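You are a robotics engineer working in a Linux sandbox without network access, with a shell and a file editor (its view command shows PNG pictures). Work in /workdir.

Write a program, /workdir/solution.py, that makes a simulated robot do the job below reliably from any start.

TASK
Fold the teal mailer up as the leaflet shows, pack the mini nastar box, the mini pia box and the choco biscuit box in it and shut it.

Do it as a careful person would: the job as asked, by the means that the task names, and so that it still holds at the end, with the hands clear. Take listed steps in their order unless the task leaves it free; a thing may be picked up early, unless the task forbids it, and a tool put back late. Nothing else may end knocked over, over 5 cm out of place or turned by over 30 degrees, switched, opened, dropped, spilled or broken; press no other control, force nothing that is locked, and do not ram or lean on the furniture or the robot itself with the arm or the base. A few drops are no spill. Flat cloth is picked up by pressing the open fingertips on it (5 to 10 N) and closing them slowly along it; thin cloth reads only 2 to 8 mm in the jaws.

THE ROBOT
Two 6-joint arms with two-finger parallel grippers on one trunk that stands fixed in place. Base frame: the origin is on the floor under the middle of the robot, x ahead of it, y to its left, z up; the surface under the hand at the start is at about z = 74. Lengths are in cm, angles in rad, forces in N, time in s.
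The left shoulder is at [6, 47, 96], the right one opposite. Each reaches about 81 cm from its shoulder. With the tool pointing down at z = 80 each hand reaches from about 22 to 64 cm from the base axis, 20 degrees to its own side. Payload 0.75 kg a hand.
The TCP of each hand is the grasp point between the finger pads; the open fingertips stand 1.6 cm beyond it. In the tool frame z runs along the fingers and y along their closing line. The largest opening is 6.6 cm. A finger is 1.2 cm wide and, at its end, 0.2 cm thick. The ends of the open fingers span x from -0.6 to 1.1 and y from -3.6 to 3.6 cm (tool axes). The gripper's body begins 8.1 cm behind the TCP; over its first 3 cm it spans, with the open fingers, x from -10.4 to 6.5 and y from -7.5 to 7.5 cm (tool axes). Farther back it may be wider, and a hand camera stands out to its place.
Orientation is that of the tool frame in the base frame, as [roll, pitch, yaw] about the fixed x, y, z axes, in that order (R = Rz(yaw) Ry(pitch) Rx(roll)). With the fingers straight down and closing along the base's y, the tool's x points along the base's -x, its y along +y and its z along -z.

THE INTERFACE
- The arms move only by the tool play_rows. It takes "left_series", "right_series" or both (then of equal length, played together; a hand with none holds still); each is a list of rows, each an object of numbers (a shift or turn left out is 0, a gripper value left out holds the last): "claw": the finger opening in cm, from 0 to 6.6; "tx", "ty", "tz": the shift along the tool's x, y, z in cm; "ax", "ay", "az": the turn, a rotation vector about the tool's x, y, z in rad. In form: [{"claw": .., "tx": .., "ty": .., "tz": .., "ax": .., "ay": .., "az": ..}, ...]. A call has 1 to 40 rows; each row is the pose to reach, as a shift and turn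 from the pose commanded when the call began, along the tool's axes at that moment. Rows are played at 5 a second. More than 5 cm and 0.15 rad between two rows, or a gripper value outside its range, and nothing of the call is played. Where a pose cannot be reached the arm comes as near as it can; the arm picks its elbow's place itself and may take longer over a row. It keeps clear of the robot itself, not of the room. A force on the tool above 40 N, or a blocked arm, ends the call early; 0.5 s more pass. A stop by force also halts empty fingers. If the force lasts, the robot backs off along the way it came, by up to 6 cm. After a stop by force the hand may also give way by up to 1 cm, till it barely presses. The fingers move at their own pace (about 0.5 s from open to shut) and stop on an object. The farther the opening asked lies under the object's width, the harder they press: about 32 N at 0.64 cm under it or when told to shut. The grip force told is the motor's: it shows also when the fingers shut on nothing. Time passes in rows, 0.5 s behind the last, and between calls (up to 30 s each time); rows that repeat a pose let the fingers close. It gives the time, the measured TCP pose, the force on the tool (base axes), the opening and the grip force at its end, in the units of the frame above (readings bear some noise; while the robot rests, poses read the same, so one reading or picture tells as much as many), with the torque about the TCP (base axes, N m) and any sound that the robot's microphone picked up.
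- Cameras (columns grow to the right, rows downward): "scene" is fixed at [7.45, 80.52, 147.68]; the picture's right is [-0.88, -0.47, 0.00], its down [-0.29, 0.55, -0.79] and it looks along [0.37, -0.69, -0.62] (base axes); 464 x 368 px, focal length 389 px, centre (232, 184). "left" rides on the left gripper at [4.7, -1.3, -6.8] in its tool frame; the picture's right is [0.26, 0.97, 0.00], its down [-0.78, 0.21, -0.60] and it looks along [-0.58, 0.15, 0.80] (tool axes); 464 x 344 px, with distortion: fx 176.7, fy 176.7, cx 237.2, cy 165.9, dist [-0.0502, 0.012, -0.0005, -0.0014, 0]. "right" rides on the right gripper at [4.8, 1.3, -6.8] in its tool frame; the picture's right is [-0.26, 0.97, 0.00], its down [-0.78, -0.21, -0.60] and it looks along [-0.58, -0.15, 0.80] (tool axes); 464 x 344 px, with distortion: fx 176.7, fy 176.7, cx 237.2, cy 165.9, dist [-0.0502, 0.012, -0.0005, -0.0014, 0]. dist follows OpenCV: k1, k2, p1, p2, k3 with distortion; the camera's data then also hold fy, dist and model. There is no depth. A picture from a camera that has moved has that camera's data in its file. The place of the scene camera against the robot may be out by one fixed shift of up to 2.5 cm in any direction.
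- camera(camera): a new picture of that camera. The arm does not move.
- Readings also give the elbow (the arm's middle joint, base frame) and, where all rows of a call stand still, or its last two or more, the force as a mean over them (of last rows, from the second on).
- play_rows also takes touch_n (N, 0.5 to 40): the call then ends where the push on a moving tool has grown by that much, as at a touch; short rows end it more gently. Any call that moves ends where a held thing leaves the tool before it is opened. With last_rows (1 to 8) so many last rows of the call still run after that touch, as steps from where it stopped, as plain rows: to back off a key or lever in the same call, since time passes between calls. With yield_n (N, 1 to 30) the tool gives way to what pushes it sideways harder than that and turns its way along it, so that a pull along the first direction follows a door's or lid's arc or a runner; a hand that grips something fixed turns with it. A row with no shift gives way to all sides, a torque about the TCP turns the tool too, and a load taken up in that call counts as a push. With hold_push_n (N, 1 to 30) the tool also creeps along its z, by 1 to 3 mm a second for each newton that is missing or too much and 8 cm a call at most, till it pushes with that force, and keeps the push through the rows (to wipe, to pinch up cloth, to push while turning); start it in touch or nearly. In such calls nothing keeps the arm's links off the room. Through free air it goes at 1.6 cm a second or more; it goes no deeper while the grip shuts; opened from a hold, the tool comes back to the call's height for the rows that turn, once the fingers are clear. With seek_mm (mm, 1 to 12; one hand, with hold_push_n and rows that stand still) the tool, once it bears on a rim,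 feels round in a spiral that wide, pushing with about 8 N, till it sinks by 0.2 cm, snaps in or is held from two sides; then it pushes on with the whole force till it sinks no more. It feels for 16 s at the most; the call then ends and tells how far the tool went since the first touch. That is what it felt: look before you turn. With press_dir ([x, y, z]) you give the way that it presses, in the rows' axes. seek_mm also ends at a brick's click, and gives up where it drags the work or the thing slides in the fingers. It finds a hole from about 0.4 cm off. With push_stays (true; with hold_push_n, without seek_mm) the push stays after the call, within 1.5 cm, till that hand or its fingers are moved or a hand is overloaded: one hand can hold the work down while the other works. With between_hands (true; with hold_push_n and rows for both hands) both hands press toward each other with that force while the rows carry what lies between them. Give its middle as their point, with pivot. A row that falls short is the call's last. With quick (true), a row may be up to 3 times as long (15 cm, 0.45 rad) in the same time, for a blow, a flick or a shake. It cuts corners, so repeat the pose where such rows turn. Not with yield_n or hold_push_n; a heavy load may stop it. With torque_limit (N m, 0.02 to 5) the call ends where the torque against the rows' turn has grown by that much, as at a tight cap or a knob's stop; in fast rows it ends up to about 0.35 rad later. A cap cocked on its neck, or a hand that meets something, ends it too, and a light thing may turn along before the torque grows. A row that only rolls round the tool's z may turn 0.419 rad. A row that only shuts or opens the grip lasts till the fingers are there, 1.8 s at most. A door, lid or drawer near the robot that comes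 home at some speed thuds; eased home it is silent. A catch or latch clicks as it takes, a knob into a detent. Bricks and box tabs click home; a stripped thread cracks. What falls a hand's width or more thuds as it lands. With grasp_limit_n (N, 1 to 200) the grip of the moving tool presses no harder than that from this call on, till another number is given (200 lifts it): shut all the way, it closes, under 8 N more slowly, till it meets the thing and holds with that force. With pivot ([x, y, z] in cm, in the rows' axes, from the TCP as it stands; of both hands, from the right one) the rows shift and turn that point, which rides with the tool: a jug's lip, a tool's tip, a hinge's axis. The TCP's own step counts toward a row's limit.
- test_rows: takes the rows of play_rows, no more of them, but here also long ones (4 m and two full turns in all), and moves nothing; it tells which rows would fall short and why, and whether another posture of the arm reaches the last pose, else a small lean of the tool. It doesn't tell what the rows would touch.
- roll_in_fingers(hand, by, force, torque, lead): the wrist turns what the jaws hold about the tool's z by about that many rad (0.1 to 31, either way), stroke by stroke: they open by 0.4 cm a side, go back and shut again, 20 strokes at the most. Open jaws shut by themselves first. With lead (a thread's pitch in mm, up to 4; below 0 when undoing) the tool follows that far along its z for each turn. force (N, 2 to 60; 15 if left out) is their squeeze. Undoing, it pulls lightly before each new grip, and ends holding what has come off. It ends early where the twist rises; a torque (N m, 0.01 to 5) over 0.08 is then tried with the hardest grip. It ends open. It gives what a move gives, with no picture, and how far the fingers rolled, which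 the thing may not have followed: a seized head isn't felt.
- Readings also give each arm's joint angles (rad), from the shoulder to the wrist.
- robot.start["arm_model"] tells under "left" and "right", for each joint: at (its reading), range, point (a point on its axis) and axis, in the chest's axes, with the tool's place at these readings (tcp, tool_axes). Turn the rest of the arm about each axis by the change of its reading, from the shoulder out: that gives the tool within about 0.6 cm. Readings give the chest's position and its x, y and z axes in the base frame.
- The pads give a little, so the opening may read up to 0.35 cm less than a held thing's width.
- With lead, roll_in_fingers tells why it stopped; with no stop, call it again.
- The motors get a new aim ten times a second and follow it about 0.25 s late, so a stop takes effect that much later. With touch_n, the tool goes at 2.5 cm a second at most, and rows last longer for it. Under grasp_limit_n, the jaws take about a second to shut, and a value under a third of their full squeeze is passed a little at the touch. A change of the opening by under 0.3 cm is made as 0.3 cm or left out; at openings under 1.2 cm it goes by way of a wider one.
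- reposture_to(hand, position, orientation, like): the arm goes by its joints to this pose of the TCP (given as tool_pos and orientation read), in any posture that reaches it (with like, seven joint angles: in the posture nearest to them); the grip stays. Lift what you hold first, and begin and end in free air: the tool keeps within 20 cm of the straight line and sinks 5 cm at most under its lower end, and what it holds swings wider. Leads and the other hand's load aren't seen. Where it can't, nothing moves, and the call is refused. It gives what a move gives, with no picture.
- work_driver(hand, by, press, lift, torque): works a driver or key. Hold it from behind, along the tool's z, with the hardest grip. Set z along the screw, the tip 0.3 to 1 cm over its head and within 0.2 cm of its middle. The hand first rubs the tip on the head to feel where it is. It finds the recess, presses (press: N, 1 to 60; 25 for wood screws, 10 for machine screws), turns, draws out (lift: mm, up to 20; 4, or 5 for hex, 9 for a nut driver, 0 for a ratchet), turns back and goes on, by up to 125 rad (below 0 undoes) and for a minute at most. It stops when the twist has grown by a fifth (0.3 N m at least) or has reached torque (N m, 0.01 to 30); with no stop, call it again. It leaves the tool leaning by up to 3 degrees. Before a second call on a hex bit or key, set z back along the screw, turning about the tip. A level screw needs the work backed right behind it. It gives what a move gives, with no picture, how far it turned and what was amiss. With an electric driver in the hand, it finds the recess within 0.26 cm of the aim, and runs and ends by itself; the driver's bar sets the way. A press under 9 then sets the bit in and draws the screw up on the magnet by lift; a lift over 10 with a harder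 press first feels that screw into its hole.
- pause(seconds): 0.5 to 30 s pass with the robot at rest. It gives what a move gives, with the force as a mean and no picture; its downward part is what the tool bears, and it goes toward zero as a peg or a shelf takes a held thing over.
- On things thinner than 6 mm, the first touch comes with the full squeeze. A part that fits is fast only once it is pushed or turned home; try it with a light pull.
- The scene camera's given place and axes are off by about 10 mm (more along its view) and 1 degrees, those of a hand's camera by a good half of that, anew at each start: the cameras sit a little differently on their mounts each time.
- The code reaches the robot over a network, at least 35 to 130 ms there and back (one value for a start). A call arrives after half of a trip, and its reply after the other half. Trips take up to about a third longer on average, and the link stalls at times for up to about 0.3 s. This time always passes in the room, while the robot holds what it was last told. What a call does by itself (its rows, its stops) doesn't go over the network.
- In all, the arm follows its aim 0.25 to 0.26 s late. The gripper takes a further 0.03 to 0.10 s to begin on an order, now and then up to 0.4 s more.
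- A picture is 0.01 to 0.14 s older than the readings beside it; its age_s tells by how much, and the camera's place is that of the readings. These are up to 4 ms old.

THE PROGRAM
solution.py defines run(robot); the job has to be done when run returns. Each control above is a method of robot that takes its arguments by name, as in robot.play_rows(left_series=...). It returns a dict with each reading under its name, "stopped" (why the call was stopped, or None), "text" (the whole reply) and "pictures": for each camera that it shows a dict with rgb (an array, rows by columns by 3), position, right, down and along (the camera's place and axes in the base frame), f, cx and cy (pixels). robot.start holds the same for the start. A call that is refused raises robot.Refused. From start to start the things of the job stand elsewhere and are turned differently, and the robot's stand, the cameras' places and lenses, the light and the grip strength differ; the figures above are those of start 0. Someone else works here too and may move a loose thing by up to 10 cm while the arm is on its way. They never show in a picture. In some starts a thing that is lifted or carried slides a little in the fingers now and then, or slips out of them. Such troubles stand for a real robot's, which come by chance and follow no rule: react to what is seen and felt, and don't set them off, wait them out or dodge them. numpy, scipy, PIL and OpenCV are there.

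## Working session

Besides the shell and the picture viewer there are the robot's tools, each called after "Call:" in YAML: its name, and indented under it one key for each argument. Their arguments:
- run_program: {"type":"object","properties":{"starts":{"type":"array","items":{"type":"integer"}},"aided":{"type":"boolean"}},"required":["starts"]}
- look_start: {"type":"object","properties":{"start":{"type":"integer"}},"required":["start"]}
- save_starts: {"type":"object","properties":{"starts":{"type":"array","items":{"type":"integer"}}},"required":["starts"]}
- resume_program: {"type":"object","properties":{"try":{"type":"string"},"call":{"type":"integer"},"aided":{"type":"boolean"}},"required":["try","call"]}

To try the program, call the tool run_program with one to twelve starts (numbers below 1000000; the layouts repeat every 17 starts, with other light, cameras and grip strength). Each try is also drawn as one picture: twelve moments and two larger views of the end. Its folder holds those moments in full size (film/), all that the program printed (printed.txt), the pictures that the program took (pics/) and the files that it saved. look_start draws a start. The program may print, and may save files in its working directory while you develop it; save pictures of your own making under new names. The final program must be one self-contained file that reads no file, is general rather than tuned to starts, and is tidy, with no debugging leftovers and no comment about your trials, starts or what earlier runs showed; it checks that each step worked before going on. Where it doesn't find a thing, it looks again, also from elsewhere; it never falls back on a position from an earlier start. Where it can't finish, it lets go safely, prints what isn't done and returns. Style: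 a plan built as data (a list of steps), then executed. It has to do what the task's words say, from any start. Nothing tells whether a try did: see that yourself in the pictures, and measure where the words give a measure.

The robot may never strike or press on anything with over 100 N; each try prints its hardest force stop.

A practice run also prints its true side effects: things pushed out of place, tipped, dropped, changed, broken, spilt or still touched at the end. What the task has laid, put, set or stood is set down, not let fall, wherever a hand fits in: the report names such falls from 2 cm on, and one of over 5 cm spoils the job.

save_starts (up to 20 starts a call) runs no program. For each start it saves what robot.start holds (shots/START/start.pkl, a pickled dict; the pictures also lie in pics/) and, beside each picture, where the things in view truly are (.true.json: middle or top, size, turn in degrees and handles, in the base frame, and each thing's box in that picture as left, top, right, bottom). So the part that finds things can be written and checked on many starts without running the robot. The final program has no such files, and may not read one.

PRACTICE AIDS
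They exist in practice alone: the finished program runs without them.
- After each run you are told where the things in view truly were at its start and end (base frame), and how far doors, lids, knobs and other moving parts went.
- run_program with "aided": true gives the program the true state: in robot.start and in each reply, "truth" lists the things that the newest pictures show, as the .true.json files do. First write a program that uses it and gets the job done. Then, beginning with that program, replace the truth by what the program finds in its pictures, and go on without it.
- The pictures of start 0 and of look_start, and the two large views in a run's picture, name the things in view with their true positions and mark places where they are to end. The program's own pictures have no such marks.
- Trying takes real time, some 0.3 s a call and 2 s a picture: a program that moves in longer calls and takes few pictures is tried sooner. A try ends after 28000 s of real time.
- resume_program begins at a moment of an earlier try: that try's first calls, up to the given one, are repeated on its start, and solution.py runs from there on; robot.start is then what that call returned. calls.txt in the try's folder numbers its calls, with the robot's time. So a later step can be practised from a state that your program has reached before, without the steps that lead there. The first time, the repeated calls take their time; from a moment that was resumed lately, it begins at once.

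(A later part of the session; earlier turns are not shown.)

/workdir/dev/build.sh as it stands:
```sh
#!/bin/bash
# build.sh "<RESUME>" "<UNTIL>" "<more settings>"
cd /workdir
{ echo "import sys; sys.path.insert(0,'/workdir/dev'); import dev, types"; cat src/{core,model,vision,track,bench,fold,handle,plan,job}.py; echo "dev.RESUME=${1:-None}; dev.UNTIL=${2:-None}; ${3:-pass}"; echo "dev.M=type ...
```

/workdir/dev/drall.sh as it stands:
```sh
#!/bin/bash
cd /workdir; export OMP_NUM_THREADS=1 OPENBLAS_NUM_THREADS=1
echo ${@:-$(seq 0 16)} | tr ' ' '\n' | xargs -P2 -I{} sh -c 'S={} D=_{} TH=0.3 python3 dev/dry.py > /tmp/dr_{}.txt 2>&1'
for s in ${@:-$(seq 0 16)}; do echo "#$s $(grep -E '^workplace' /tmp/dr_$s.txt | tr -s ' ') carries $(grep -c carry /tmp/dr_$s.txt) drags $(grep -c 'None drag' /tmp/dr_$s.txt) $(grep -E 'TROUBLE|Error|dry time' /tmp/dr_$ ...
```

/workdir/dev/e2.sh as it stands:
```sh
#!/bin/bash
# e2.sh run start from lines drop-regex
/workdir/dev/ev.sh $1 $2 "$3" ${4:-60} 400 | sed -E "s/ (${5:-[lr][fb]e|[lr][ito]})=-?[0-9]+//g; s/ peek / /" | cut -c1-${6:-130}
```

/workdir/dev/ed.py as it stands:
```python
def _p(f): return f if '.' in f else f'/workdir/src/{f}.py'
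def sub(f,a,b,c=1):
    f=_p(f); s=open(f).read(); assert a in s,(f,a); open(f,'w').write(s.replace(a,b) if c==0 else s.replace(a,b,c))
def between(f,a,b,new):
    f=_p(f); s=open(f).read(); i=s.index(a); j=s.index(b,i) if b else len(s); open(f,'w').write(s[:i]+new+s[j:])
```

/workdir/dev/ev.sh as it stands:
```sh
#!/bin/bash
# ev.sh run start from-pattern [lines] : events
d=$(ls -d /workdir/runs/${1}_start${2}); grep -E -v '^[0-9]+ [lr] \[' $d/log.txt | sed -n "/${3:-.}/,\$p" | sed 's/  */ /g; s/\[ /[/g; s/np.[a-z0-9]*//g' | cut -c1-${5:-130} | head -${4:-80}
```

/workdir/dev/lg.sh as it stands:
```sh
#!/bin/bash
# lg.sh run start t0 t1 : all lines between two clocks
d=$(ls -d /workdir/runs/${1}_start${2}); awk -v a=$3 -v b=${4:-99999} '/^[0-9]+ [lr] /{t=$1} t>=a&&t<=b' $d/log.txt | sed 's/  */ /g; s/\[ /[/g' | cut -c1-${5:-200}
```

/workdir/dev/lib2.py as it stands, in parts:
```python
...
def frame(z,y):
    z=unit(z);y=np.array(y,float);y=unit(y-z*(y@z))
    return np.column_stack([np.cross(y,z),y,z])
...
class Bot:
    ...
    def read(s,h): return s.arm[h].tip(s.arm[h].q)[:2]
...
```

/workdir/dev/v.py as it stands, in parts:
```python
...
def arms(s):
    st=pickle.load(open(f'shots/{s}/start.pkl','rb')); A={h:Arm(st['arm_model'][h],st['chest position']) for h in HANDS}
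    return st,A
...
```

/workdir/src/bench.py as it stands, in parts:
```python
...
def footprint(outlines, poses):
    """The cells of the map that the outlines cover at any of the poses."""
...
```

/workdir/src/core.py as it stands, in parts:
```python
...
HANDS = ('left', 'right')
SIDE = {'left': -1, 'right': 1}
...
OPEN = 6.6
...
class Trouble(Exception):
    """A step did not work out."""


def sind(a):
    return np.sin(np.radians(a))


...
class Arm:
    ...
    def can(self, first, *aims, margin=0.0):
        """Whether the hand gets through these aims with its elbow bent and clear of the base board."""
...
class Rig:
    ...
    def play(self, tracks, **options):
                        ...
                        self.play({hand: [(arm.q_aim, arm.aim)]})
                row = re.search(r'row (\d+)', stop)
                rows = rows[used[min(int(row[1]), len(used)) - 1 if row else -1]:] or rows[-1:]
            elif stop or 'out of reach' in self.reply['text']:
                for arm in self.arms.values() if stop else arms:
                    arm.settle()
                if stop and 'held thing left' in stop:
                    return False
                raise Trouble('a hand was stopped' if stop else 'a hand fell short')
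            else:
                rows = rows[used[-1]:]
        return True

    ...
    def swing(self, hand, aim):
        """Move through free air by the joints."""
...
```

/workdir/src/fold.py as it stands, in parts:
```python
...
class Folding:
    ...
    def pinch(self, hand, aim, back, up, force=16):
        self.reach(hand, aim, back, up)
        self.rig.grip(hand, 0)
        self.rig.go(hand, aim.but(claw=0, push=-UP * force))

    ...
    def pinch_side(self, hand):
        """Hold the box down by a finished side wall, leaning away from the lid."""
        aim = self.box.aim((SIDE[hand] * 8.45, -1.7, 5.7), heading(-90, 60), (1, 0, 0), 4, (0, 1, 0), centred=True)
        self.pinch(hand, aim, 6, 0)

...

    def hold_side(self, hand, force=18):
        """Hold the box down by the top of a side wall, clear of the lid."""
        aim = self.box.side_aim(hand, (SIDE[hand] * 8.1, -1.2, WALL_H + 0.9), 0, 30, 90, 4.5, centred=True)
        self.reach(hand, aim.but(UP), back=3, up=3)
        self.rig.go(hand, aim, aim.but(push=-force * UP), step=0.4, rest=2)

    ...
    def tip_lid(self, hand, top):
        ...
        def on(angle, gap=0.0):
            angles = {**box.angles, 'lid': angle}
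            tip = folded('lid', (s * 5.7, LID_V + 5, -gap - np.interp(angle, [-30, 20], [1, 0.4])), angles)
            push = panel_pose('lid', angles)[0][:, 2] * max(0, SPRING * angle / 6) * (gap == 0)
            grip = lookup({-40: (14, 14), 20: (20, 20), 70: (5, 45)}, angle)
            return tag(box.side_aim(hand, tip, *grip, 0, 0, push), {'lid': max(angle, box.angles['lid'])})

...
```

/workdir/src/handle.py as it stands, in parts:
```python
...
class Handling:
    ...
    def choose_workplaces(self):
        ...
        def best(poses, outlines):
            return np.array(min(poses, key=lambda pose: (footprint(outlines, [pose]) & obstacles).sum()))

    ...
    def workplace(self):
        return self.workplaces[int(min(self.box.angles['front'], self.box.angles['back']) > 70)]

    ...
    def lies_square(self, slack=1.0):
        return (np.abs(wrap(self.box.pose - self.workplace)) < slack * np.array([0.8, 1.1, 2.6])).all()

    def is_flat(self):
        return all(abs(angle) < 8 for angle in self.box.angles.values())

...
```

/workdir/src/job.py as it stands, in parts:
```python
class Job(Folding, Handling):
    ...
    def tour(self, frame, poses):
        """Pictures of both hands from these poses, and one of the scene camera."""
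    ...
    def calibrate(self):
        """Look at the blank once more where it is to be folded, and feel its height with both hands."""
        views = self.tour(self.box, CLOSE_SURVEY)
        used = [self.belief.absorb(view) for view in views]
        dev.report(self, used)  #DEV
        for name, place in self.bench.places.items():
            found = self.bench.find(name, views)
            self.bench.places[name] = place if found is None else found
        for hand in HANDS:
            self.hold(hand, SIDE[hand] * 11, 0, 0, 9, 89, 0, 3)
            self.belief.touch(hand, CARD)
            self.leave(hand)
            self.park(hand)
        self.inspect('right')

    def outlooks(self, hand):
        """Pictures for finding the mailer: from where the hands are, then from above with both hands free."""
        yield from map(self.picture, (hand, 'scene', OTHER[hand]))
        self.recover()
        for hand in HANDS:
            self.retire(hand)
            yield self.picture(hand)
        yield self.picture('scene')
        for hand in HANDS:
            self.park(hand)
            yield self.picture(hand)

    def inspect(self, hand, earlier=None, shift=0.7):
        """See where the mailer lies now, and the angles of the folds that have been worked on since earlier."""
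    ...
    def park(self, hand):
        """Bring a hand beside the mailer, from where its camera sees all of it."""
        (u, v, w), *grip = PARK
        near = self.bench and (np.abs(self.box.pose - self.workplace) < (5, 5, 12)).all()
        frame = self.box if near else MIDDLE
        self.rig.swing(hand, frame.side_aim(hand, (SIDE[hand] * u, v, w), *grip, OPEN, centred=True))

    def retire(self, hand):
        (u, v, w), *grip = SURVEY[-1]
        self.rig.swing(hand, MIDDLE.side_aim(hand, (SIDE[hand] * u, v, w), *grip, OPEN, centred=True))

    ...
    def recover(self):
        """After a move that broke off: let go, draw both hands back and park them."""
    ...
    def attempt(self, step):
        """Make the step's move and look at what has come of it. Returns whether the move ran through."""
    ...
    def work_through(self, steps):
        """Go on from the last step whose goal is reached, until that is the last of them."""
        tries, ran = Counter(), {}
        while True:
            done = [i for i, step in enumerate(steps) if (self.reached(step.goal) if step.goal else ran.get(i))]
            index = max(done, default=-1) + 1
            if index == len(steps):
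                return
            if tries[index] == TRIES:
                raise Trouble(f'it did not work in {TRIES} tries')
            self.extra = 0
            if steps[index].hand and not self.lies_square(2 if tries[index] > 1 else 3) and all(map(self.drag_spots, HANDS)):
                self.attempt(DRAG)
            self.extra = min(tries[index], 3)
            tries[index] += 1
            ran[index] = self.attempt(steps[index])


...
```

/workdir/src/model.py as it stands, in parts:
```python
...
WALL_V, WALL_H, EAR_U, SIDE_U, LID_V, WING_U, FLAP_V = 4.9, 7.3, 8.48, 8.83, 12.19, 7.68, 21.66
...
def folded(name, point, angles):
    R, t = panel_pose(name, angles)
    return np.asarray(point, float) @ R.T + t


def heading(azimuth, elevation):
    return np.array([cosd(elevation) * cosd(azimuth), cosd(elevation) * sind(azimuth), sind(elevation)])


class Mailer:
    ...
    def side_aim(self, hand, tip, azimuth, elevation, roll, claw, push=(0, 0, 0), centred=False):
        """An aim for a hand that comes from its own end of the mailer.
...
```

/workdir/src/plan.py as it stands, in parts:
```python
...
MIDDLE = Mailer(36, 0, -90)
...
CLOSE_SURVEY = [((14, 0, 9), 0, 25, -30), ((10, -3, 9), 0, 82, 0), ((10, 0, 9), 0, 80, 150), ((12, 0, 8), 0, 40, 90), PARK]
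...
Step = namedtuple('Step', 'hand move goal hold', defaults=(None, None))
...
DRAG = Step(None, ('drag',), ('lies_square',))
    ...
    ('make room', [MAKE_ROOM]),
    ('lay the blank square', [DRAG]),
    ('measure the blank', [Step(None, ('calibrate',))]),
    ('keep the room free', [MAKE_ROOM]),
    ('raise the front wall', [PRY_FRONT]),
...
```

Call:
run_program:
  starts: [36,37,38,39,40,42]
  aided: true

```text
start 36: the program ran to its end; ended at 1359 s after 571 calls; force stops 0; side effects: none; picture: runs/057_start36/film.png
truly, at the start (base frame, cm): teal mailer middle [26.5, 6.2, 74.1], turned -79.0 degrees; mini nastar box middle [35.0, 37.6, 74.8], turned 95.0 degrees; teal mailer inside top [26.9, 6.3, 74.3], turned -79.0 degrees; mini pia box middle [22.6, -26.2, 74.8], turned 85.0 degrees; choco biscuit box middle [38.1, -22.9, 74.8], turned -75.0 degrees; teal mailer right inner wall middle [30.3, -13.8, 74.1], turned to 0.0 degrees (shut 90.0, open 0.0); teal mailer right wall top middle [29.6, -10.0, 74.1], turned to 0.0 degrees (shut 90.0, open 0.0); teal mailer right outer wall middle [28.8, -6.1, 74.1], turned to -0.0 degrees (shut 90.0, open 0.0); teal mailer right back ear middle [36.7, -2.7, 74.1], turned to 0.0 degrees (shut 90.0, open 0.0); teal mailer right front ear middle [20.2, -5.8, 74.1], turned to -0.0 degrees (shut 90.0, open 0.0); teal mailer left back ear middle [32.7, 18.3, 74.1], turned to 0.0 degrees (shut 90.0, open 0.0); teal mailer right lid wing middle [44.9, -0.8, 74.1], turned to 0.0 degrees (shut 90.0, open 0.0); teal mailer back wall middle [34.9, 7.8, 74.1], turned to -0.0 degrees (shut 90.0, open 0.0); teal mailer left lid wing middle [41.0, 19.6, 74.1], turned to 0.0 degrees (shut 90.0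, open 0.0); teal mailer left outer wall middle [24.1, 18.5, 74.1], turned to -0.0 degrees (shut 90.0, open 0.0); teal mailer lid middle [43.1, 9.4, 74.1], turned to -0.0 degrees (shut 90.0, open 0.0)
truly, at the end (base frame, cm): teal mailer middle [34.6, -1.7, 74.1], turned -86.0 degrees; mini nastar box middle [34.9, -2.1, 75.1], turned 95.0 degrees; mini pia box middle [34.9, -2.5, 76.7], turned 93.0 degrees; choco biscuit box middle [34.8, -2.2, 78.3], turned -87.0 degrees; teal mailer right wall top middle [35.2, -10.2, 81.4], turned to 94.5 degrees (shut 90.0, open 0.0); teal mailer right lid wing middle [43.1, -11.4, 85.1], turned to 1.1 degrees (shut 90.0, open 0.0); teal mailer left wall top middle [33.9, 6.8, 81.5], turned to 88.7 degrees (shut 90.0, open 0.0); teal mailer left lid wing middle [41.5, 9.2, 85.1], turned to 1.2 degrees (shut 90.0, open 0.0); teal mailer right outer wall middle [35.3, -10.5, 77.8], turned to 89.6 degrees (shut 90.0, open 0.0); teal mailer left outer wall middle [33.9, 7.1, 77.8], turned to 89.6 degrees (shut 90.0, open 0.0); teal mailer right inner wall middle [35.2, -9.8, 77.8], turned to 84.9 degrees (shut 90.0, open 0.0); teal mailer left inner wall middle [33.9, 6.4, 77.9], turned to 90.7 degrees (shut 90.0, open 0.0); teal mailer right back ear middle [38.0, -10.0, 77.7], turned to 89.4 degrees (shut 90.0, open 0.0); teal mailer left back ear middle [36.7, 7.0, 77.7], turned to 89.4 degrees (shut 90.0, open 0.0); teal mailer lid middle [42.4, -1.1, 85.2], turned to -37.3 degrees (shut 90.0, open 0.0); teal mailer front wall middle [29.6, -2.1, 77.8], turned to 89.2 degrees (shut 90.0, open 0.0)
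truly, parts that move: teal mailer right inner wall turns from 90 (shut) to 0 (open) degrees: 0 at the start, 0 to 109 on the way, 84.9 at the end; teal mailer right wall top turns from 90 (shut) to 0 (open) degrees: 0 at the start, -0.1 to 98.9 on the way, 94.5 at the end; teal mailer right outer wall turns from 90 (shut) to 0 (open) degrees: -0 at the start, -0 to 90.4 on the way, 89.6 at the end; teal mailer right back ear turns from 90 (shut) to 0 (open) degrees: 0 at the start, -73.2 to 161.3 on the way, 89.4 at the end; teal mailer right front ear turns from 90 (shut) to 0 (open) degrees: -0 at the start, -33.7 to 158.6 on the way, 89.4 at the end; teal mailer left back ear turns from 90 (shut) to 0 (open) degrees: 0 at the start, -73.2 to 161.7 on the way, 89.4 at the end; teal mailer right lid wing turns from 90 (shut) to 0 (open) degrees: 0 at the start, 0 to 3.1 on the way, 1.1 at the end; teal mailer back wall turns from 90 (shut) to 0 (open) degrees: -0 at the start, -0 to 99 on the way, 89.5 at the end
In the move crease_flap, a hand fell short.
In the move crease_flap, a hand fell short.
In the move crease_flap, a hand fell short.
In the move crease_flap, a hand fell short.
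In the move crease_flap, a hand fell short.
In the move crease_flap, a hand fell short.
In the move crease_flap, a hand fell short.
In the move crease_flap, a hand fell short.
Could not fold the tuck flap: it did not work in 8 tries. Not done: fold the tuck flap; fold the right wing in; fold the left wing in; shut the lid

start 37: the program ran to its end; ended at 1311 s after 544 calls; force stops 0; side effects: none; picture: runs/057_start37/film.png
truly, at the start (base frame, cm): teal mailer middle [32.1, -5.2, 74.1], turned -87.0 degrees; mini nastar box middle [43.9, 25.4, 74.8], turned 151.0 degrees; teal mailer inside top [32.5, -5.2, 74.3], turned -87.0 degrees; mini pia box middle [30.8, -37.6, 74.8], turned -93.0 degrees; choco biscuit box middle [44.2, -24.3, 74.8], turned -71.0 degrees; teal mailer right inner wall middle [32.9, -25.6, 74.1], turned to 0.0 degrees (shut 90.0, open 0.0); teal mailer right wall top middle [32.8, -21.7, 74.1], turned to 0.0 degrees (shut 90.0, open 0.0); teal mailer right outer wall middle [32.6, -17.7, 74.1], turned to -0.0 degrees (shut 90.0, open 0.0); teal mailer right back ear middle [40.9, -15.5, 74.1], turned to 0.0 degrees (shut 90.0, open 0.0); teal mailer right front ear middle [24.1, -16.2, 74.1], turned to -0.0 degrees (shut 90.0, open 0.0); teal mailer right lid wing middle [49.3, -14.8, 74.1], turned to 0.0 degrees (shut 90.0, open 0.0); teal mailer left outer wall middle [31.5, 7.3, 74.1], turned to -0.0 degrees (shut 90.0, open 0.0); teal mailer left front ear middle [23.2, 5.1, 74.1], turned to -0.0 degrees (shut 90.0, open 0.0); teal mailer left wall top middle [31.3, 11.3, 74.1], turned to 0.0 degrees (shut 90.0, open 0.0); teal mailer back wall middle [40.6, -4.8, 74.1], turned to -0.0 degrees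 (shut 90.0, open 0.0); teal mailer front wall middle [23.5, -5.6, 74.1], turned to -0.0 degrees (shut 90.0, open 0.0)
truly, at the end (base frame, cm): teal mailer middle [36.8, -2.4, 74.2], turned -89.0 degrees; mini pia box middle [37.0, -2.3, 76.7], turned -90.0 degrees; choco biscuit box middle [37.1, -2.3, 78.3], turned -90.0 degrees; teal mailer right wall top middle [36.9, -11.0, 81.5], turned to 87.3 degrees (shut 90.0, open 0.0); teal mailer left wall top middle [36.7, 6.1, 81.4], turned to 94.8 degrees (shut 90.0, open 0.0); teal mailer right outer wall middle [36.9, -11.3, 77.8], turned to 89.6 degrees (shut 90.0, open 0.0); teal mailer left outer wall middle [36.7, 6.4, 77.8], turned to 89.6 degrees (shut 90.0, open 0.0); teal mailer right inner wall middle [36.9, -10.6, 77.9], turned to 92.2 degrees (shut 90.0, open 0.0); teal mailer left inner wall middle [36.7, 5.7, 77.8], turned to 84.6 degrees (shut 90.0, open 0.0); teal mailer right lid wing middle [37.2, -9.9, 78.6], turned to 94.5 degrees (shut 90.0, open 0.0); teal mailer left lid wing middle [37.0, 5.0, 78.6], turned to 96.2 degrees (shut 90.0, open 0.0); teal mailer lid middle [36.9, -2.4, 81.2], turned to 91.4 degrees (shut 90.0, open 0.0); teal mailer front wall middle [31.9, -2.5, 77.8], turned to 89.3 degrees (shut 90.0, open 0.0); teal mailer tuck flap middle [32.2, -2.5, 77.8], turned to 88.3 degrees (shut 90.0, open 0.0); teal mailer back wall middle [41.7, -2.4, 77.8], turned to 91.0 degrees (shut 90.0, open 0.0); leaflet middle [70.9, 40.3, 87.3], turned -90.0 degrees
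truly, parts that move: teal mailer right inner wall turns from 90 (shut) to 0 (open) degrees: 0 at the start, 0 to 108.8 on the way, 92.2 at the end; teal mailer right wall top turns from 90 (shut) to 0 (open) degrees: 0 at the start, -0.1 to 98.9 on the way, 87.3 at the end; teal mailer right outer wall turns from 90 (shut) to 0 (open) degrees: -0 at the start, -4.6 to 90.4 on the way, 89.6 at the end; teal mailer right back ear turns from 90 (shut) to 0 (open) degrees: 0 at the start, -76 to 158.6 on the way, 89.5 at the end; teal mailer right front ear turns from 90 (shut) to 0 (open) degrees: -0 at the start, -45.7 to 159.4 on the way, 89.5 at the end; teal mailer right lid wing turns from 90 (shut) to 0 (open) degrees: 0 at the start, -22.5 to 162.9 on the way, 94.5 at the end; teal mailer left outer wall turns from 90 (shut) to 0 (open) degrees: -0 at the start, -0 to 90.4 on the way, 89.6 at the end; teal mailer left front ear turns from 90 (shut) to 0 (open) degrees: -0 at the start, -45.7 to 160.4 on the way, 89.4 at the end
In the move clear_away, the mini nastar box has been moved.
The mailer is folded, packed and shut.

start 38: the program ran to its end; ended at 1343 s after 548 calls; force stops 0; side effects: none; picture: runs/057_start38/film.png
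truly, at the start (base frame, cm): teal mailer middle [32.7, 2.6, 74.1], turned -127.0 degrees; mini nastar box middle [36.5, 30.0, 74.8], turned -133.0 degrees; teal mailer inside top [33.0, 2.4, 74.3], turned -127.0 degrees; mini pia box middle [31.4, -29.4, 74.8], turned 34.0 degrees; choco biscuit box middle [49.3, -26.2, 74.8], turned 18.0 degrees; teal mailer right lid wing middle [39.7, -15.9, 74.1], turned to 0.0 degrees (shut 90.0, open 0.0); teal mailer left front ear middle [32.5, 16.2, 74.1], turned to -0.0 degrees (shut 90.0, open 0.0); teal mailer left outer wall middle [40.3, 12.5, 74.1], turned to -0.0 degrees (shut 90.0, open 0.0); teal mailer front wall middle [25.9, 7.8, 74.1], turned to -0.0 degrees (shut 90.0, open 0.0); teal mailer right back ear middle [32.9, -11.0, 74.1], turned to 0.0 degrees (shut 90.0, open 0.0); teal mailer left wall top middle [42.7, 15.7, 74.1], turned to 0.0 degrees (shut 90.0, open 0.0); teal mailer left back ear middle [45.8, 5.9, 74.1], turned to 0.0 degrees (shut 90.0, open 0.0); teal mailer left inner wall middle [45.1, 18.8, 74.1], turned to 0.0 degrees (shut 90.0, open 0.0); teal mailer back wall middle [39.5, -2.6, 74.1], turned to -0.0 degrees (shut 90.0, open 0.0); teal mailer lid middle [46.1, -7.7, 74.1], turned to -0.0 degrees (shut 90.0, open 0.0); teal mailer right wall top middle [22.7, -10.5, 74.1], turned to 0.0 degrees (shut 90.0, open 0.0)
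truly, at the end (base frame, cm): teal mailer middle [38.3, -1.7, 74.1], turned -91.0 degrees; mini pia box middle [38.4, -1.5, 76.7], turned 88.0 degrees; choco biscuit box middle [38.7, -1.4, 78.3], turned 89.0 degrees; teal mailer right wall top middle [38.1, -10.2, 81.4], turned to 93.4 degrees (shut 90.0, open 0.0); teal mailer left wall top middle [38.5, 6.8, 81.4], turned to 94.7 degrees (shut 90.0, open 0.0); teal mailer right outer wall middle [38.1, -10.5, 77.8], turned to 89.6 degrees (shut 90.0, open 0.0); teal mailer left outer wall middle [38.5, 7.2, 77.8], turned to 89.7 degrees (shut 90.0, open 0.0); teal mailer right inner wall middle [38.2, -9.8, 77.8], turned to 86.0 degrees (shut 90.0, open 0.0); teal mailer right lid wing middle [38.4, -9.2, 78.6], turned to 94.5 degrees (shut 90.0, open 0.0); teal mailer left inner wall middle [38.5, 6.4, 77.8], turned to 84.7 degrees (shut 90.0, open 0.0); teal mailer left lid wing middle [38.8, 5.7, 78.6], turned to 95.7 degrees (shut 90.0, open 0.0); teal mailer lid middle [38.4, -1.7, 81.2], turned to 91.4 degrees (shut 90.0, open 0.0); teal mailer tuck flap middle [33.7, -1.6, 77.7], turned to 88.2 degrees (shut 90.0, open 0.0); teal mailer front wall middle [33.4, -1.6, 77.8], turned to 89.3 degrees (shut 90.0, open 0.0); teal mailer back wall middle [43.2, -1.8, 77.8], turned to 91.0 degrees (shut 90.0, open 0.0); leaflet middle [70.9, 20.9, 87.3], turned -79.0 degrees
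truly, parts that move: teal mailer right lid wing turns from 90 (shut) to 0 (open) degrees: 0 at the start, -25 to 162.3 on the way, 94.5 at the end; teal mailer left front ear turns from 90 (shut) to 0 (open) degrees: -0 at the start, -37.6 to 161.9 on the way, 89.4 at the end; teal mailer left outer wall turns from 90 (shut) to 0 (open) degrees: -0 at the start, -0.1 to 90.4 on the way, 89.7 at the end; teal mailer front wall turns from 90 (shut) to 0 (open) degrees: -0 at the start, -0 to 151 on the way, 89.3 at the end; teal mailer right back ear turns from 90 (shut) to 0 (open) degrees: 0 at the start, -70.6 to 160 on the way, 89.4 at the end; teal mailer left wall top turns from 90 (shut) to 0 (open) degrees: 0 at the start, 0 to 95 on the way, 94.7 at the end; teal mailer left back ear turns from 90 (shut) to 0 (open) degrees: 0 at the start, -70.6 to 157 on the way, 89.4 at the end; teal mailer left inner wall turns from 90 (shut) to 0 (open) degrees: 0 at the start, 0 to 109.5 on the way, 84.7 at the end
The mailer is folded, packed and shut.

start 39: the program ran to its end; ended at 1262 s after 524 calls; force stops 0; side effects: none; picture: runs/057_start39/film.png
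truly, at the start (base frame, cm): teal mailer middle [34.9, 5.8, 74.1], turned -82.0 degrees; mini nastar box middle [22.4, 25.3, 74.8], turned 104.0 degrees; teal mailer inside top [35.2, 5.9, 74.3], turned -82.0 degrees; mini pia box middle [34.4, -26.7, 74.8], turned 109.0 degrees; choco biscuit box middle [61.8, -10.9, 74.8], turned -160.0 degrees; teal mailer right inner wall middle [37.8, -14.4, 74.1], turned to 0.0 degrees (shut 90.0, open 0.0); teal mailer right wall top middle [37.2, -10.5, 74.1], turned to 0.0 degrees (shut 90.0, open 0.0); teal mailer right outer wall middle [36.6, -6.6, 74.1], turned to -0.0 degrees (shut 90.0, open 0.0); teal mailer right front ear middle [28.1, -5.9, 74.1], turned to -0.0 degrees (shut 90.0, open 0.0); teal mailer right back ear middle [44.7, -3.6, 74.1], turned to 0.0 degrees (shut 90.0, open 0.0); teal mailer left outer wall middle [33.1, 18.2, 74.1], turned to -0.0 degrees (shut 90.0, open 0.0); teal mailer left front ear middle [25.0, 15.1, 74.1], turned to -0.0 degrees (shut 90.0, open 0.0); teal mailer left wall top middle [32.5, 22.1, 74.1], turned to 0.0 degrees (shut 90.0, open 0.0); teal mailer left back ear middle [41.6, 17.5, 74.1], turned to 0.0 degrees (shut 90.0, open 0.0); teal mailer left inner wall middle [32.0, 26.0, 74.1], turned to 0.0 degrees (shut 90.0, open 0.0); teal mailer front wall middle [26.4, 4.6, 74.1], turned to -0.0 degrees (shut 90.0, open 0.0)
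truly, at the end (base frame, cm): teal mailer middle [36.4, -1.0, 74.2], turned -92.0 degrees; mini pia box middle [36.6, -1.3, 76.6], turned 88.0 degrees; choco biscuit box middle [36.5, -0.8, 78.2], turned 88.0 degrees; teal mailer right wall top middle [36.2, -9.5, 81.4], turned to 93.7 degrees (shut 90.0, open 0.0); teal mailer left wall top middle [36.6, 7.5, 81.4], turned to 94.8 degrees (shut 90.0, open 0.0); teal mailer right outer wall middle [36.2, -9.9, 77.8], turned to 89.6 degrees (shut 90.0, open 0.0); teal mailer left outer wall middle [36.7, 7.8, 77.8], turned to 89.6 degrees (shut 90.0, open 0.0); teal mailer right inner wall middle [36.2, -9.1, 77.8], turned to 85.7 degrees (shut 90.0, open 0.0); teal mailer right lid wing middle [36.5, -8.5, 78.6], turned to 94.1 degrees (shut 90.0, open 0.0); teal mailer left inner wall middle [36.6, 7.1, 77.8], turned to 84.6 degrees (shut 90.0, open 0.0); teal mailer left lid wing middle [36.9, 6.5, 78.6], turned to 94.1 degrees (shut 90.0, open 0.0); teal mailer lid middle [36.4, -1.0, 81.2], turned to 91.4 degrees (shut 90.0, open 0.0); teal mailer tuck flap middle [31.8, -0.9, 77.7], turned to 88.2 degrees (shut 90.0, open 0.0); teal mailer front wall middle [31.5, -0.9, 77.8], turned to 89.3 degrees (shut 90.0, open 0.0); teal mailer back wall middle [41.2, -1.1, 77.8], turned to 91.0 degrees (shut 90.0, open 0.0); leaflet middle [65.6, 43.9, 87.3], turned -92.0 degrees
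truly, parts that move: teal mailer right inner wall turns from 90 (shut) to 0 (open) degrees: 0 at the start, -0.1 to 109.8 on the way, 85.7 at the end; teal mailer right wall top turns from 90 (shut) to 0 (open) degrees: 0 at the start, 0 to 98.7 on the way, 93.7 at the end; teal mailer right outer wall turns from 90 (shut) to 0 (open) degrees: -0 at the start, -0 to 90.4 on the way, 89.6 at the end; teal mailer right front ear turns from 90 (shut) to 0 (open) degrees: -0 at the start, -37.1 to 158.7 on the way, 89.4 at the end; teal mailer right back ear turns from 90 (shut) to 0 (open) degrees: 0 at the start, -71.4 to 157.4 on the way, 89.4 at the end; teal mailer left outer wall turns from 90 (shut) to 0 (open) degrees: -0 at the start, -0.1 to 90.5 on the way, 89.6 at the end; teal mailer left front ear turns from 90 (shut) to 0 (open) degrees: -0 at the start, -37.1 to 159.6 on the way, 89.4 at the end; teal mailer left wall top turns from 90 (shut) to 0 (open) degrees: 0 at the start, -0.4 to 97.3 on the way, 94.8 at the end
The mailer is folded, packed and shut.

start 40: the program ran to its end; ended at 1271 s after 528 calls; force stops 0; side effects: none; picture: runs/057_start40/film.png
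truly, at the start (base frame, cm): teal mailer middle [25.8, 6.9, 74.1], turned -75.0 degrees; mini nastar box middle [35.3, 44.5, 74.8], turned 25.0 degrees; teal mailer inside top [26.2, 7.0, 74.3], turned -75.0 degrees; mini pia box middle [29.1, -31.8, 74.8], turned -100.0 degrees; choco biscuit box middle [44.5, -21.4, 74.8], turned 137.0 degrees; teal mailer right inner wall middle [31.0, -12.8, 74.1], turned to 0.0 degrees (shut 90.0, open 0.0); teal mailer right wall top middle [30.0, -9.1, 74.1], turned to 0.0 degrees (shut 90.0, open 0.0); teal mailer right outer wall middle [29.0, -5.2, 74.1], turned to -0.0 degrees (shut 90.0, open 0.0); teal mailer right back ear middle [36.6, -1.3, 74.1], turned to 0.0 degrees (shut 90.0, open 0.0); teal mailer right front ear middle [20.4, -5.6, 74.1], turned to -0.0 degrees (shut 90.0, open 0.0); teal mailer right lid wing middle [44.7, 1.1, 74.1], turned to 0.0 degrees (shut 90.0, open 0.0); teal mailer back wall middle [34.1, 9.0, 74.1], turned to -0.0 degrees (shut 90.0, open 0.0); teal mailer left outer wall middle [22.6, 19.0, 74.1], turned to -0.0 degrees (shut 90.0, open 0.0); teal mailer left back ear middle [31.2, 19.3, 74.1], turned to 0.0 degrees (shut 90.0, open 0.0); teal mailer front wall middle [17.6, 4.7, 74.1], turned to -0.0 degrees (shut 90.0, open 0.0); teal mailer left front ear middle [15.0, 15.0, 74.1], turned to -0.0 degrees (shut 90.0, open 0.0)
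truly, at the end (base frame, cm): teal mailer middle [37.6, -0.4, 74.2], turned -90.0 degrees; mini pia box middle [37.7, -0.3, 76.7], turned -91.0 degrees; choco biscuit box middle [37.6, -0.2, 78.3], turned 90.0 degrees; teal mailer left wall top middle [37.5, 8.2, 81.4], turned to 94.8 degrees (shut 90.0, open 0.0); teal mailer right wall top middle [37.6, -8.9, 81.4], turned to 93.6 degrees (shut 90.0, open 0.0); teal mailer left outer wall middle [37.5, 8.5, 77.8], turned to 89.6 degrees (shut 90.0, open 0.0); teal mailer right outer wall middle [37.6, -9.2, 77.8], turned to 89.6 degrees (shut 90.0, open 0.0); teal mailer left inner wall middle [37.5, 7.8, 77.8], turned to 84.7 degrees (shut 90.0, open 0.0); teal mailer left lid wing middle [37.8, 7.0, 78.6], turned to 96.9 degrees (shut 90.0, open 0.0); teal mailer right inner wall middle [37.6, -8.5, 77.8], turned to 85.8 degrees (shut 90.0, open 0.0); teal mailer right lid wing middle [37.9, -7.8, 78.6], turned to 95.9 degrees (shut 90.0, open 0.0); teal mailer lid middle [37.6, -0.4, 81.2], turned to 91.4 degrees (shut 90.0, open 0.0); teal mailer front wall middle [32.6, -0.4, 77.8], turned to 89.3 degrees (shut 90.0, open 0.0); teal mailer tuck flap middle [32.9, -0.4, 77.7], turned to 88.2 degrees (shut 90.0, open 0.0); teal mailer back wall middle [42.4, -0.3, 77.8], turned to 91.0 degrees (shut 90.0, open 0.0); leaflet middle [65.3, 39.6, 87.3], turned -81.0 degrees
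truly, parts that move: teal mailer right inner wall turns from 90 (shut) to 0 (open) degrees: 0 at the start, -0.1 to 109.4 on the way, 85.8 at the end; teal mailer right wall top turns from 90 (shut) to 0 (open) degrees: 0 at the start, -0.1 to 98.9 on the way, 93.6 at the end; teal mailer right outer wall turns from 90 (shut) to 0 (open) degrees: -0 at the start, -0 to 90.4 on the way, 89.6 at the end; teal mailer right back ear turns from 90 (shut) to 0 (open) degrees: 0 at the start, -73.8 to 160.3 on the way, 89.4 at the end; teal mailer right front ear turns from 90 (shut) to 0 (open) degrees: -0 at the start, -27.4 to 160.9 on the way, 89.4 at the end; teal mailer right lid wing turns from 90 (shut) to 0 (open) degrees: 0 at the start, -24.6 to 164.4 on the way, 95.9 at the end; teal mailer back wall turns from 90 (shut) to 0 (open) degrees: -0 at the start, -0 to 99 on the way, 91 at the end; teal mailer left outer wall turns from 90 (shut) to 0 (open) degrees: -0 at the start, -0 to 90.4 on the way, 89.6 at the end
In the move clear_away, the mini pia box has been moved.
The mailer is folded, packed and shut.

start 42: the program ran to its end; ended at 1371 s after 565 calls; force stops 0; side effects: none; picture: runs/057_start42/film.png
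truly, at the start (base frame, cm): teal mailer middle [41.4, -25.1, 74.1], turned 18.0 degrees; mini nastar box middle [47.4, 26.8, 74.8], turned -14.0 degrees; teal mailer inside top [41.3, -24.7, 74.3], turned 18.0 degrees; mini pia box middle [35.8, -47.8, 74.8], turned -49.0 degrees; choco biscuit box middle [65.7, -31.0, 74.8], turned -67.0 degrees; teal mailer tuck flap middle [33.7, -1.3, 74.1], turned to -0.0 degrees (shut 90.0, open 0.0); teal mailer lid middle [36.1, -9.0, 74.1], turned to -0.0 degrees (shut 90.0, open 0.0); teal mailer left lid wing middle [26.3, -12.3, 74.1], turned to 0.0 degrees (shut 90.0, open 0.0); teal mailer right lid wing middle [46.0, -5.9, 74.1], turned to 0.0 degrees (shut 90.0, open 0.0); teal mailer back wall middle [38.7, -16.9, 74.1], turned to -0.0 degrees (shut 90.0, open 0.0); teal mailer left back ear middle [28.7, -20.4, 74.1], turned to 0.0 degrees (shut 90.0, open 0.0); teal mailer left front ear middle [33.9, -36.3, 74.1], turned to -0.0 degrees (shut 90.0, open 0.0); teal mailer right back ear middle [48.9, -13.8, 74.1], turned to 0.0 degrees (shut 90.0, open 0.0); teal mailer left wall top middle [25.7, -30.2, 74.1], turned to -0.0 degrees (shut 90.0, open 0.0); teal mailer left outer wall middle [29.5, -28.9, 74.1], turned to -0.0 degrees (shut 90.0, open 0.0); teal mailer left inner wall middle [22.0, -31.4, 74.1], turned to -0.0 degrees (shut 90.0, open 0.0)
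truly, at the end (base frame, cm): teal mailer middle [37.1, -2.4, 74.2], turned -90.0 degrees; mini pia box middle [37.3, -2.7, 76.7], turned -91.0 degrees; choco biscuit box middle [37.4, -1.9, 78.3], turned -90.0 degrees; teal mailer right wall top middle [37.1, -10.9, 81.4], turned to 93.7 degrees (shut 90.0, open 0.0); teal mailer left wall top middle [37.1, 6.1, 81.4], turned to 94.8 degrees (shut 90.0, open 0.0); teal mailer right outer wall middle [37.1, -11.2, 77.8], turned to 89.6 degrees (shut 90.0, open 0.0); teal mailer left outer wall middle [37.1, 6.5, 77.8], turned to 89.6 degrees (shut 90.0, open 0.0); teal mailer right inner wall middle [37.1, -10.5, 77.8], turned to 85.8 degrees (shut 90.0, open 0.0); teal mailer right lid wing middle [37.3, -9.9, 78.6], turned to 94.5 degrees (shut 90.0, open 0.0); teal mailer left inner wall middle [37.1, 5.8, 77.8], turned to 84.6 degrees (shut 90.0, open 0.0); teal mailer left lid wing middle [37.4, 5.1, 78.6], turned to 95.8 degrees (shut 90.0, open 0.0); teal mailer lid middle [37.1, -2.4, 81.3], turned to 91.3 degrees (shut 90.0, open 0.0); teal mailer tuck flap middle [32.4, -2.4, 77.8], turned to 88.3 degrees (shut 90.0, open 0.0); teal mailer front wall middle [32.1, -2.4, 77.8], turned to 89.3 degrees (shut 90.0, open 0.0); teal mailer back wall middle [41.9, -2.4, 77.8], turned to 91.0 degrees (shut 90.0, open 0.0); leaflet middle [71.8, 29.7, 87.3], turned -97.0 degrees
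truly, parts that move: teal mailer tuck flap turns from 90 (shut) to 0 (open) degrees: -0 at the start, -0 to 138.6 on the way, 88.3 at the end; teal mailer lid turns from 90 (shut) to 0 (open) degrees: -0 at the start, -73.1 to 91.5 on the way, 91.3 at the end; teal mailer left lid wing turns from 90 (shut) to 0 (open) degrees: 0 at the start, 0 to 164.2 on the way, 95.8 at the end; teal mailer right lid wing turns from 90 (shut) to 0 (open) degrees: 0 at the start, -21.6 to 162.1 on the way, 94.5 at the end; teal mailer back wall turns from 90 (shut) to 0 (open) degrees: -0 at the start, -0 to 98.1 on the way, 91 at the end; teal mailer left back ear turns from 90 (shut) to 0 (open) degrees: 0 at the start, -76.1 to 161.9 on the way, 89.4 at the end; teal mailer left front ear turns from 90 (shut) to 0 (open) degrees: -0 at the start, -41 to 161.4 on the way, 89.4 at the end; teal mailer right back ear turns from 90 (shut) to 0 (open) degrees: 0 at the start, -76.1 to 161.1 on the way, 89.4 at the end
The mailer is folded, packed and shut.
```

```bash
cd /workdir && cat > dev/ret.sh <<'EOF'
#!/bin/bash
# ret.sh run : retries and troubles
for d in /workdir/runs/${1}_start*; do echo "#${d##*start}" $(grep -E '^- .* [1-7]$' $d/log.txt | grep -v -E "^- .*\} [0-9.]+ *$" | awk '{k=substr($2,1,1)"."$3($3=="pry"||$3=="crease_tab"||$3=="pack"?"-"$4"-"$5:""); sub(/-\(.*/,"",k); c[k]++} END{for(k in c) printf "%s:%d ",k,c[k]}') "nofit:$(grep -c 'no fit' $d/log.txt)" "drags:$(grep -c '^   drag' $d/log.txt)"; grep -E 'RECOVER|REFUSED|STOP|out of reach' $d/log.txt | grep -v -E '^[0-9]+ [lr] \[-?[78]\.[0-9] -0.4|stopped in row.*\]$' | sed 's/  */ /g' | cut -c1-210 | awk '!s[$0]++' | head -${2:-3}; done
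EOF
chmod +x dev/ret.sh; dev/ret.sh 057; dev/lg.sh 057 36 1150 1200 130 | grep -A14 'fold the tuck' | head -18; for s in 37 39 40; do grep -B4 -A6 'RECOVER' runs/057_start$s/log.txt | grep good | sed 's/  */ /g'; done
```

```text
#36 N.drag:1 r.crease_flap:7 nofit:0 drags:3
 ["left hand out of reach, approached as far as the arm can: row 6 (row 6: the arm would meet the robot's body; short by 0.5 cm and 0.017 rad)"]
 RECOVER a hand fell short
 ["left hand out of reach, approached as far as the arm can: row 4 (row 4: the arm would meet the robot's body; short by 0.5 cm and 0.017 rad)"]
#37 r.crease_tab-back-ear:1 r.tip_lid:1 N.clear_away:1 nofit:0 drags:1
 RECOVER the mini nastar box has been moved
641 r [5.4 3.7 3.0] e 0.54 0.58 -0.06 F 4 -5 2 w 1.28 STOP stopped in row 3 (right hand): the held thing left the tool; the commanded pose is now the
#38 N.drag:1 nofit:0 drags:3
#39 N.drag:1 nofit:0 drags:2
#40 N.clear_away:1 nofit:0 drags:1
 RECOVER the mini pia box has been moved
#42 N.drag:3 nofit:0 drags:4
 good mini nast None fill 0.52 [44.3, 34.7, 74.8] 152.0 0
 good mini pia [ 20.3 -27.6 73.97] fill 0.85 [20.6, -27.8, 74.8] -104.0 0
```

```bash
cd /workdir && dev/e2.sh 057 37 '== fold the right back ear' 8 'xx' 140 | grep see; for a in "057 37" "056 30" "057 38" "057 40"; do echo "# $a"; dev/e2.sh $a '== shut the lid' 16 | grep -E 'see|^-' | tail -n +2 | uniq | cut -c1-100; done
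```

```text
 see 0.92 421 front=90 back=89 lid=-37 lfe=-22 lbe=-36 rfe=-21 rbe=-42 [37.2 -1.9 -86.5] [0.5 -0.2 -0.4] !lbe=-40
 see 0.95 424 front=89 back=88 lid=-37 lfe=-21 lbe=-36 rfe=-22 rbe=-42 [37.5 -2. -86.6] [0.5 -0.3 -0.4] !lbe=-40
 see 0.94 404 front=92 back=90 lid=-38 lfe=-21 lbe=-36 rfe=-23 rbe=5 [36.5 -2.4 -91.3] [0.5 -0.2 -0.4] !lbe=-40
 see 0.98 445 front=90 back=91 lid=-38 lfe=-21 lbe=-36 rfe=-22 rbe=95 [36.8 -2.1 -88.6] [0.5 -0.1 -0.3] !lbe=-40
# 057 37
 see 0.82 326 lid=-41 flap=81 lw=93 rw=104 [37.5 -2.1 -85.9] [0.5 -0.1 -0.7] !rw=95
 see 0.84 326 lid=-41 flap=81 lw=93 rw=104 [37.5 -2.1 -85.8] [0.5 -0.1 -0.7]
 see 0.99 296 lid=7 flap=78 lw=94 rw=103 [36.3 -2.4 -92.9] [0.5 -0.2 -0.1] !rw=94
- right tip_lid 58 1
 see 0.94 303 lid=25 flap=78 lw=94 rw=103 [36.4 -2.4 -92.9] [0.6 -0.2 -0.2] !rw=94
- right tuck 
 see 1.00 305 lid=25 flap=79 lw=94 rw=102 [36.4 -2.5 -92.7] [0.5 -0.3 -0. ] !rw=94
 see 0.84 245 lid=91 flap=87 lw=94 rw=102 [37.3 -2.5 -89.7] [0.5 -0. -0.6] !rw=94
# 056 30
 see 0.68 335 lid=-40 flap=92 lw=93 rw=97 [36.2 -2.8 -89.9] [0.2 0.2 -0.9] !flap=81
 see 0.69 333 lid=-40 flap=91 lw=92 rw=96 [36.2 -2.8 -90.1] [0.2 0.2 -1.1] !flap=81
 see 0.82 280 lid=7 flap=91 lw=92 rw=98 [34.6 -2.9 -99.6] [0.1 0.2 -0.4] !flap=81
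- right tip_lid 58 1
 see 0.73 305 lid=28 flap=90 lw=92 rw=98 [34.6 -2.8 -99.6] [0.2 0.3 0.4] !flap=81
- right tuck 
 see 0.93 291 lid=27 flap=85 lw=92 rw=98 [34.5 -3. -99.3] [0. 0.1 0.4] !flap=81
 see 0.86 241 lid=92 flap=91 lw=92 rw=98 [35.5 -3.1 -97.3] [0.1 0.3 -0.2]
# 057 38
 see 0.70 341 lid=-39 flap=81 lw=94 rw=93 [37.8 -0.9 -90.3] [-0.1 0.3 -0.1]
 see 0.69 343 lid=-39 flap=80 lw=94 rw=93 [37.9 -0.9 -90.4] [-0.1 0.3 -0.4]
 see 0.95 322 lid=21 flap=79 lw=94 rw=94 [37.8 -1. -90.8] [-0.1 0.2 0.2]
- right tuck 
 see 0.84 320 lid=22 flap=79 lw=94 rw=94 [37.7 -1.4 -90.1] [-0.2 -0.2 0.7]
 see 0.83 238 lid=91 flap=87 lw=94 rw=94 [38.2 -1.4 -91. ] [-0.1 0.3 0.1]
# 057 40
 see 0.76 330 lid=-39 flap=81 lw=101 rw=96 [37.3 -0.2 -88.8] [-0.2 0. 0.1] !lw=97
 see 0.79 330 lid=-40 flap=80 lw=99 rw=96 [37.3 -0.1 -88.7] [-0.2 0.1 0.2]
 see 0.83 297 lid=17 flap=78 lw=99 rw=97 [36.9 -0.4 -92.8] [-0.2 -0.2 -1.7]
- right tuck 
 see 0.86 327 lid=16 flap=78 lw=99 rw=97 [36.9 -0.5 -91.5] [-0.2 -0.3 -0.3]
 see 0.86 244 lid=91 flap=87 lw=99 rw=97 [37.4 -0.3 -90. ] [-0.2 0. -0.2]
```

```bash
cd /workdir && cat > /tmp/e.py <<'EOF'
exec(open('dev/ed.py').read())
sub('core','''    """A step did not work out."""
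''','''    """A step did not work out."""


class Cramped(Trouble):
    """A hand had no room in front of the robot's own body."""
''')
sub('core',"""                raise Trouble('a hand was stopped' if stop else 'a hand fell short')
""","""                if "robot's body" in self.reply['text']:
                    raise Cramped('a hand came too near the robot')
                raise Trouble('a hand was stopped' if stop else 'a hand fell short')
""")
sub('job',"""            self.recover()
            ran = False
""","""            if isinstance(trouble, Cramped) and step.hand:
                self.workplace[0] += 0.8
            self.recover()
            ran = False
""")
sub('handle',"return np.array(min(poses, key=lambda pose: (footprint(outlines, [pose]) & obstacles).sum()))","return np.array(min(poses, key=lambda pose: (footprint(outlines, [pose]) & obstacles).sum()), float)")
between('job',"            self.extra = 0\n","            tries[index] += 1","""            self.extra = min(tries[index], 3)
            if steps[index].hand and not self.lies_square(3 - 0.6 * self.extra) and all(map(self.drag_spots, HANDS)):
                self.attempt(DRAG)
""")
between('fold',"        aim = self.box.aim((SIDE[hand] * 8.45, -1.7, 5.7)","        self.pinch(hand, aim, 6, 0)","""        for elevation in (60, 63, 66, 69):
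            aim = self.box.aim((SIDE[hand] * 8.45, -1.7, 5.7), heading(-90, elevation), (1, 0, 0), 4, (0, 1, 0), centred=True)
            if self.rig.arms[hand].can(aim, margin=1.5):
                break
""")
sub('fold',"def hold_side(self, hand, force=18):","def hold_side(self, hand, force=25):")
sub('fold',"folded('lid', (s * 5.7, LID_V + 5,","folded('lid', (s * 4.2, LID_V + 5,")
sub('plan',"""    ('lay the blank square', [DRAG]),
    ('measure the blank', [Step(None, ('calibrate',))]),
""","""    ('lay the blank square and measure it', [DRAG, Step(None, ('calibrate',))]),
""")
sub('job',"""        views = self.tour(self.box, CLOSE_SURVEY)
""","""        before, views = self.box.pose.copy(), self.tour(self.box, CLOSE_SURVEY)
""")
sub('job',"""            self.park(hand)
        self.inspect('right')
""","""            self.park(hand)
        self.inspect('right')
        if np.hypot(*(self.box.pose - before)[:2]) > 2:
            raise Trouble('the blank has been moved')
""")
EOF
python3 /tmp/e.py; dev/build.sh None None; export OMP_NUM_THREADS=1; (S=6 W=34,-2,-88 D=a TH=0.9 python3 dev/dry.py > /tmp/a.txt &  S=9 W=37,-1,-90 D=b TH=0.9 python3 dev/dry.py > /tmp/b.txt; wait); for f in a b; do sed -n '/crease_flap/,$p' /tmp/$f.txt | grep -E '^-|CLOSE|TROUBLE|RECOVER' | sed 's/  */ /g' | cut -c1-120; done
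```

```text
- right crease_flap 140 
 CLOSE r [ 5.7 12.7 17.8] 6 other-left outer:0.5@0 other-left top:0.4@0 other-left inner:0.7@0
 CLOSE r [ 5.7 7.2 14.2] 25 other-left outer:0.5@0 other-left top:0.4@0 other-left inner:0.7@0 fing-right wing:0.6@22
 CLOSE r [ 5.7 8.1 17.4] 17 other-left outer:0.5@0 other-left top:0.4@0 other-left inner:0.7@0 fing-right wing:0.6@2
- right crease_tab wing 158 
 CLOSE r [ 4.4 6.3 11.8] 17 other-left outer:0.5@0 other-left top:0.4@0 other-left inner:0.7@0 fing-lid:0.6@16 fing-righ
 CLOSE r [ 4.8 7. 11.2] 4 fing-lid:0.9@0 other-left outer:0.5@0 other-left top:0.4@0 other-left inner:0.7@0 fing-right w
 CLOSE r [ 8.8 6.6 11.4] 9 other-left outer:0.5@0 other-left top:0.4@0 other-left inner:0.7@0
- left crease_tab wing 158 
 CLOSE l [-4.4 6.2 11.8] 17 other-right outer:0.5@0 other-right top:0.5@0 other-right inner:0.4@0 fing-lid:0.6@14 fing-l
 CLOSE l [-4.8 6.9 11.2] 4 fing-lid:0.7@0 other-right outer:0.5@0 other-right top:0.5@0 other-right inner:0.4@0
 CLOSE l [-8.8 6.5 11.4] 9 other-right outer:0.5@0 other-right top:0.5@0 other-right inner:0.4@0
- right tip_lid 58 
 CLOSE r [ 4.2 1. 10.6] 19 fing-lid:0.7@4 fing-right wing:0.7@2
- right tuck 
- right crease_flap 140 
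 CLOSE l [-8.4 -1.7 5.7] 5 fing-front:0.8@4
 CLOSE l [-8.4 -1.7 5.7] 4 fing-front:0.8@0 fing-left outer:0.8@0 fing-left top:0.8@0
 CLOSE l [-8.4 -1.7 5.7] 7 fing-front:0.8@0 fing-left outer:0.8@0 fing-left top:0.8@0
 CLOSE r [ 5.7 12.7 17.8] 6 other-left front ear:0.8@0 other-left outer:0.5@0 other-left top:0.5@0 other-left inner:0.5@
 CLOSE r [ 5.7 7.2 14.2] 25 other-left front ear:0.8@0 other-left outer:0.5@0 other-left top:0.5@0 other-left inner:0.5@
 CLOSE r [ 5.7 8.1 17.4] 17 other-left front ear:0.8@0 other-left outer:0.5@0 other-left top:0.5@0 other-left inner:0.5@
- right crease_tab wing 158 
 CLOSE r [ 4.4 6.3 11.8] 17 other-left front ear:0.8@0 other-left outer:0.5@0 other-left top:0.5@0 other-left inner:0.5@
 CLOSE r [ 4.8 7. 11.2] 4 fing-lid:0.9@0 other-left front ear:0.8@0 other-left outer:0.5@0 other-left top:0.5@0 other-le
 CLOSE r [ 8.8 6.6 11.4] 9 other-left front ear:0.8@0 other-left outer:0.5@0 other-left top:0.5@0 other-left inner:0.5@0
- left crease_tab wing 158 
 CLOSE l [-8.4 -1.7 5.7] 7 fing-front:0.8@0 fing-left outer:0.8@0 fing-left top:0.8@0
 CLOSE l [-8.4 -1.7 5.7] 2 fing-front:0.8@0
 CLOSE l [-8.4 -4.2 12. ] 5 fing-front:0.8@0
 CLOSE r [ 8.4 -1.7 5.7] 5 fing-front:0.8@4
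 CLOSE r [ 8.4 -1.7 5.7] 4 fing-front:0.8@0 fing-right top:0.8@0 fing-right inner:0.8@0
 CLOSE r [ 8.4 -1.7 5.7] 7 fing-front:0.8@0 fing-right top:0.8@0 fing-right inner:0.8@0
 CLOSE l [-4.4 6.2 11.8] 17 other-right front ear:0.8@0 other-right outer:0.6@0 other-right top:0.6@0 other-right inner:
 CLOSE l [-4.8 6.9 11.2] 4 fing-lid:0.7@0 other-right front ear:0.8@0 other-right outer:0.6@0 other-right top:0.6@0 othe
 CLOSE l [-8.8 6.5 11.4] 9 other-right front ear:0.8@0 other-right outer:0.6@0 other-right top:0.6@0 other-right inner:0
- right tip_lid 58 
 CLOSE r [ 8.4 -1.7 5.7] 7 fing-front:0.8@0 fing-right top:0.8@0 fing-right inner:0.8@0
 CLOSE r [ 8.4 -1.7 5.7] 2 fing-front:0.8@0
 CLOSE r [ 8.4 -4.2 12. ] 5 fing-front:0.8@0
 CLOSE r [ 4.2 1. 10.6] 19 fing-lid:0.7@4 fing-right wing:0.7@2
- right tuck 
```

```bash
cd /workdir && cat > /tmp/e.py <<'EOF'
exec(open('dev/ed.py').read())
between('job',"        near = self.bench and","    def retire","""        frame = self.box if self.bench and (self.lies_square(5) or not self.is_flat()) else MIDDLE
        aim = frame.side_aim(hand, (SIDE[hand] * u, v, w), *grip, OPEN, centred=True)
        if self.rig.arms[hand].can(aim):
            self.rig.swing(hand, aim)
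        else:
            self.retire(hand)

""")
EOF
python3 /tmp/e.py; dev/build.sh None None; dev/drall.sh 11 2 | cut -c1-120; mkdir -p bak/src_057; cp src/* bak/src_057/
```

```text
#11 workplace [ 37.3 -11. -90. ] [ 37.3 -1. -90. ] carries 6 drags 2  dry time 1154.9999999999982 
   CLOSE r [ 4.5 -0.   0.5] 19 body-right wing:0.1@16 body-lid:0.3@16
#2 workplace [ 37.3 -1. -90. ] [ 36.5 -2. -90. ] carries 5 drags 1  dry time 1129.3999999999983 
   CLOSE l [-15.8   9.9   7.9] 13 leaf:0.3@12
   CLOSE l [-9.9  8.4  3.4] 7 leaf:0.3@0
   CLOSE l [-18.3  10.4  12.2] 18 leaf:-0.0@17
   CLOSE l [-11.7   9.    9.4] 6 leaf:0.1@0
```

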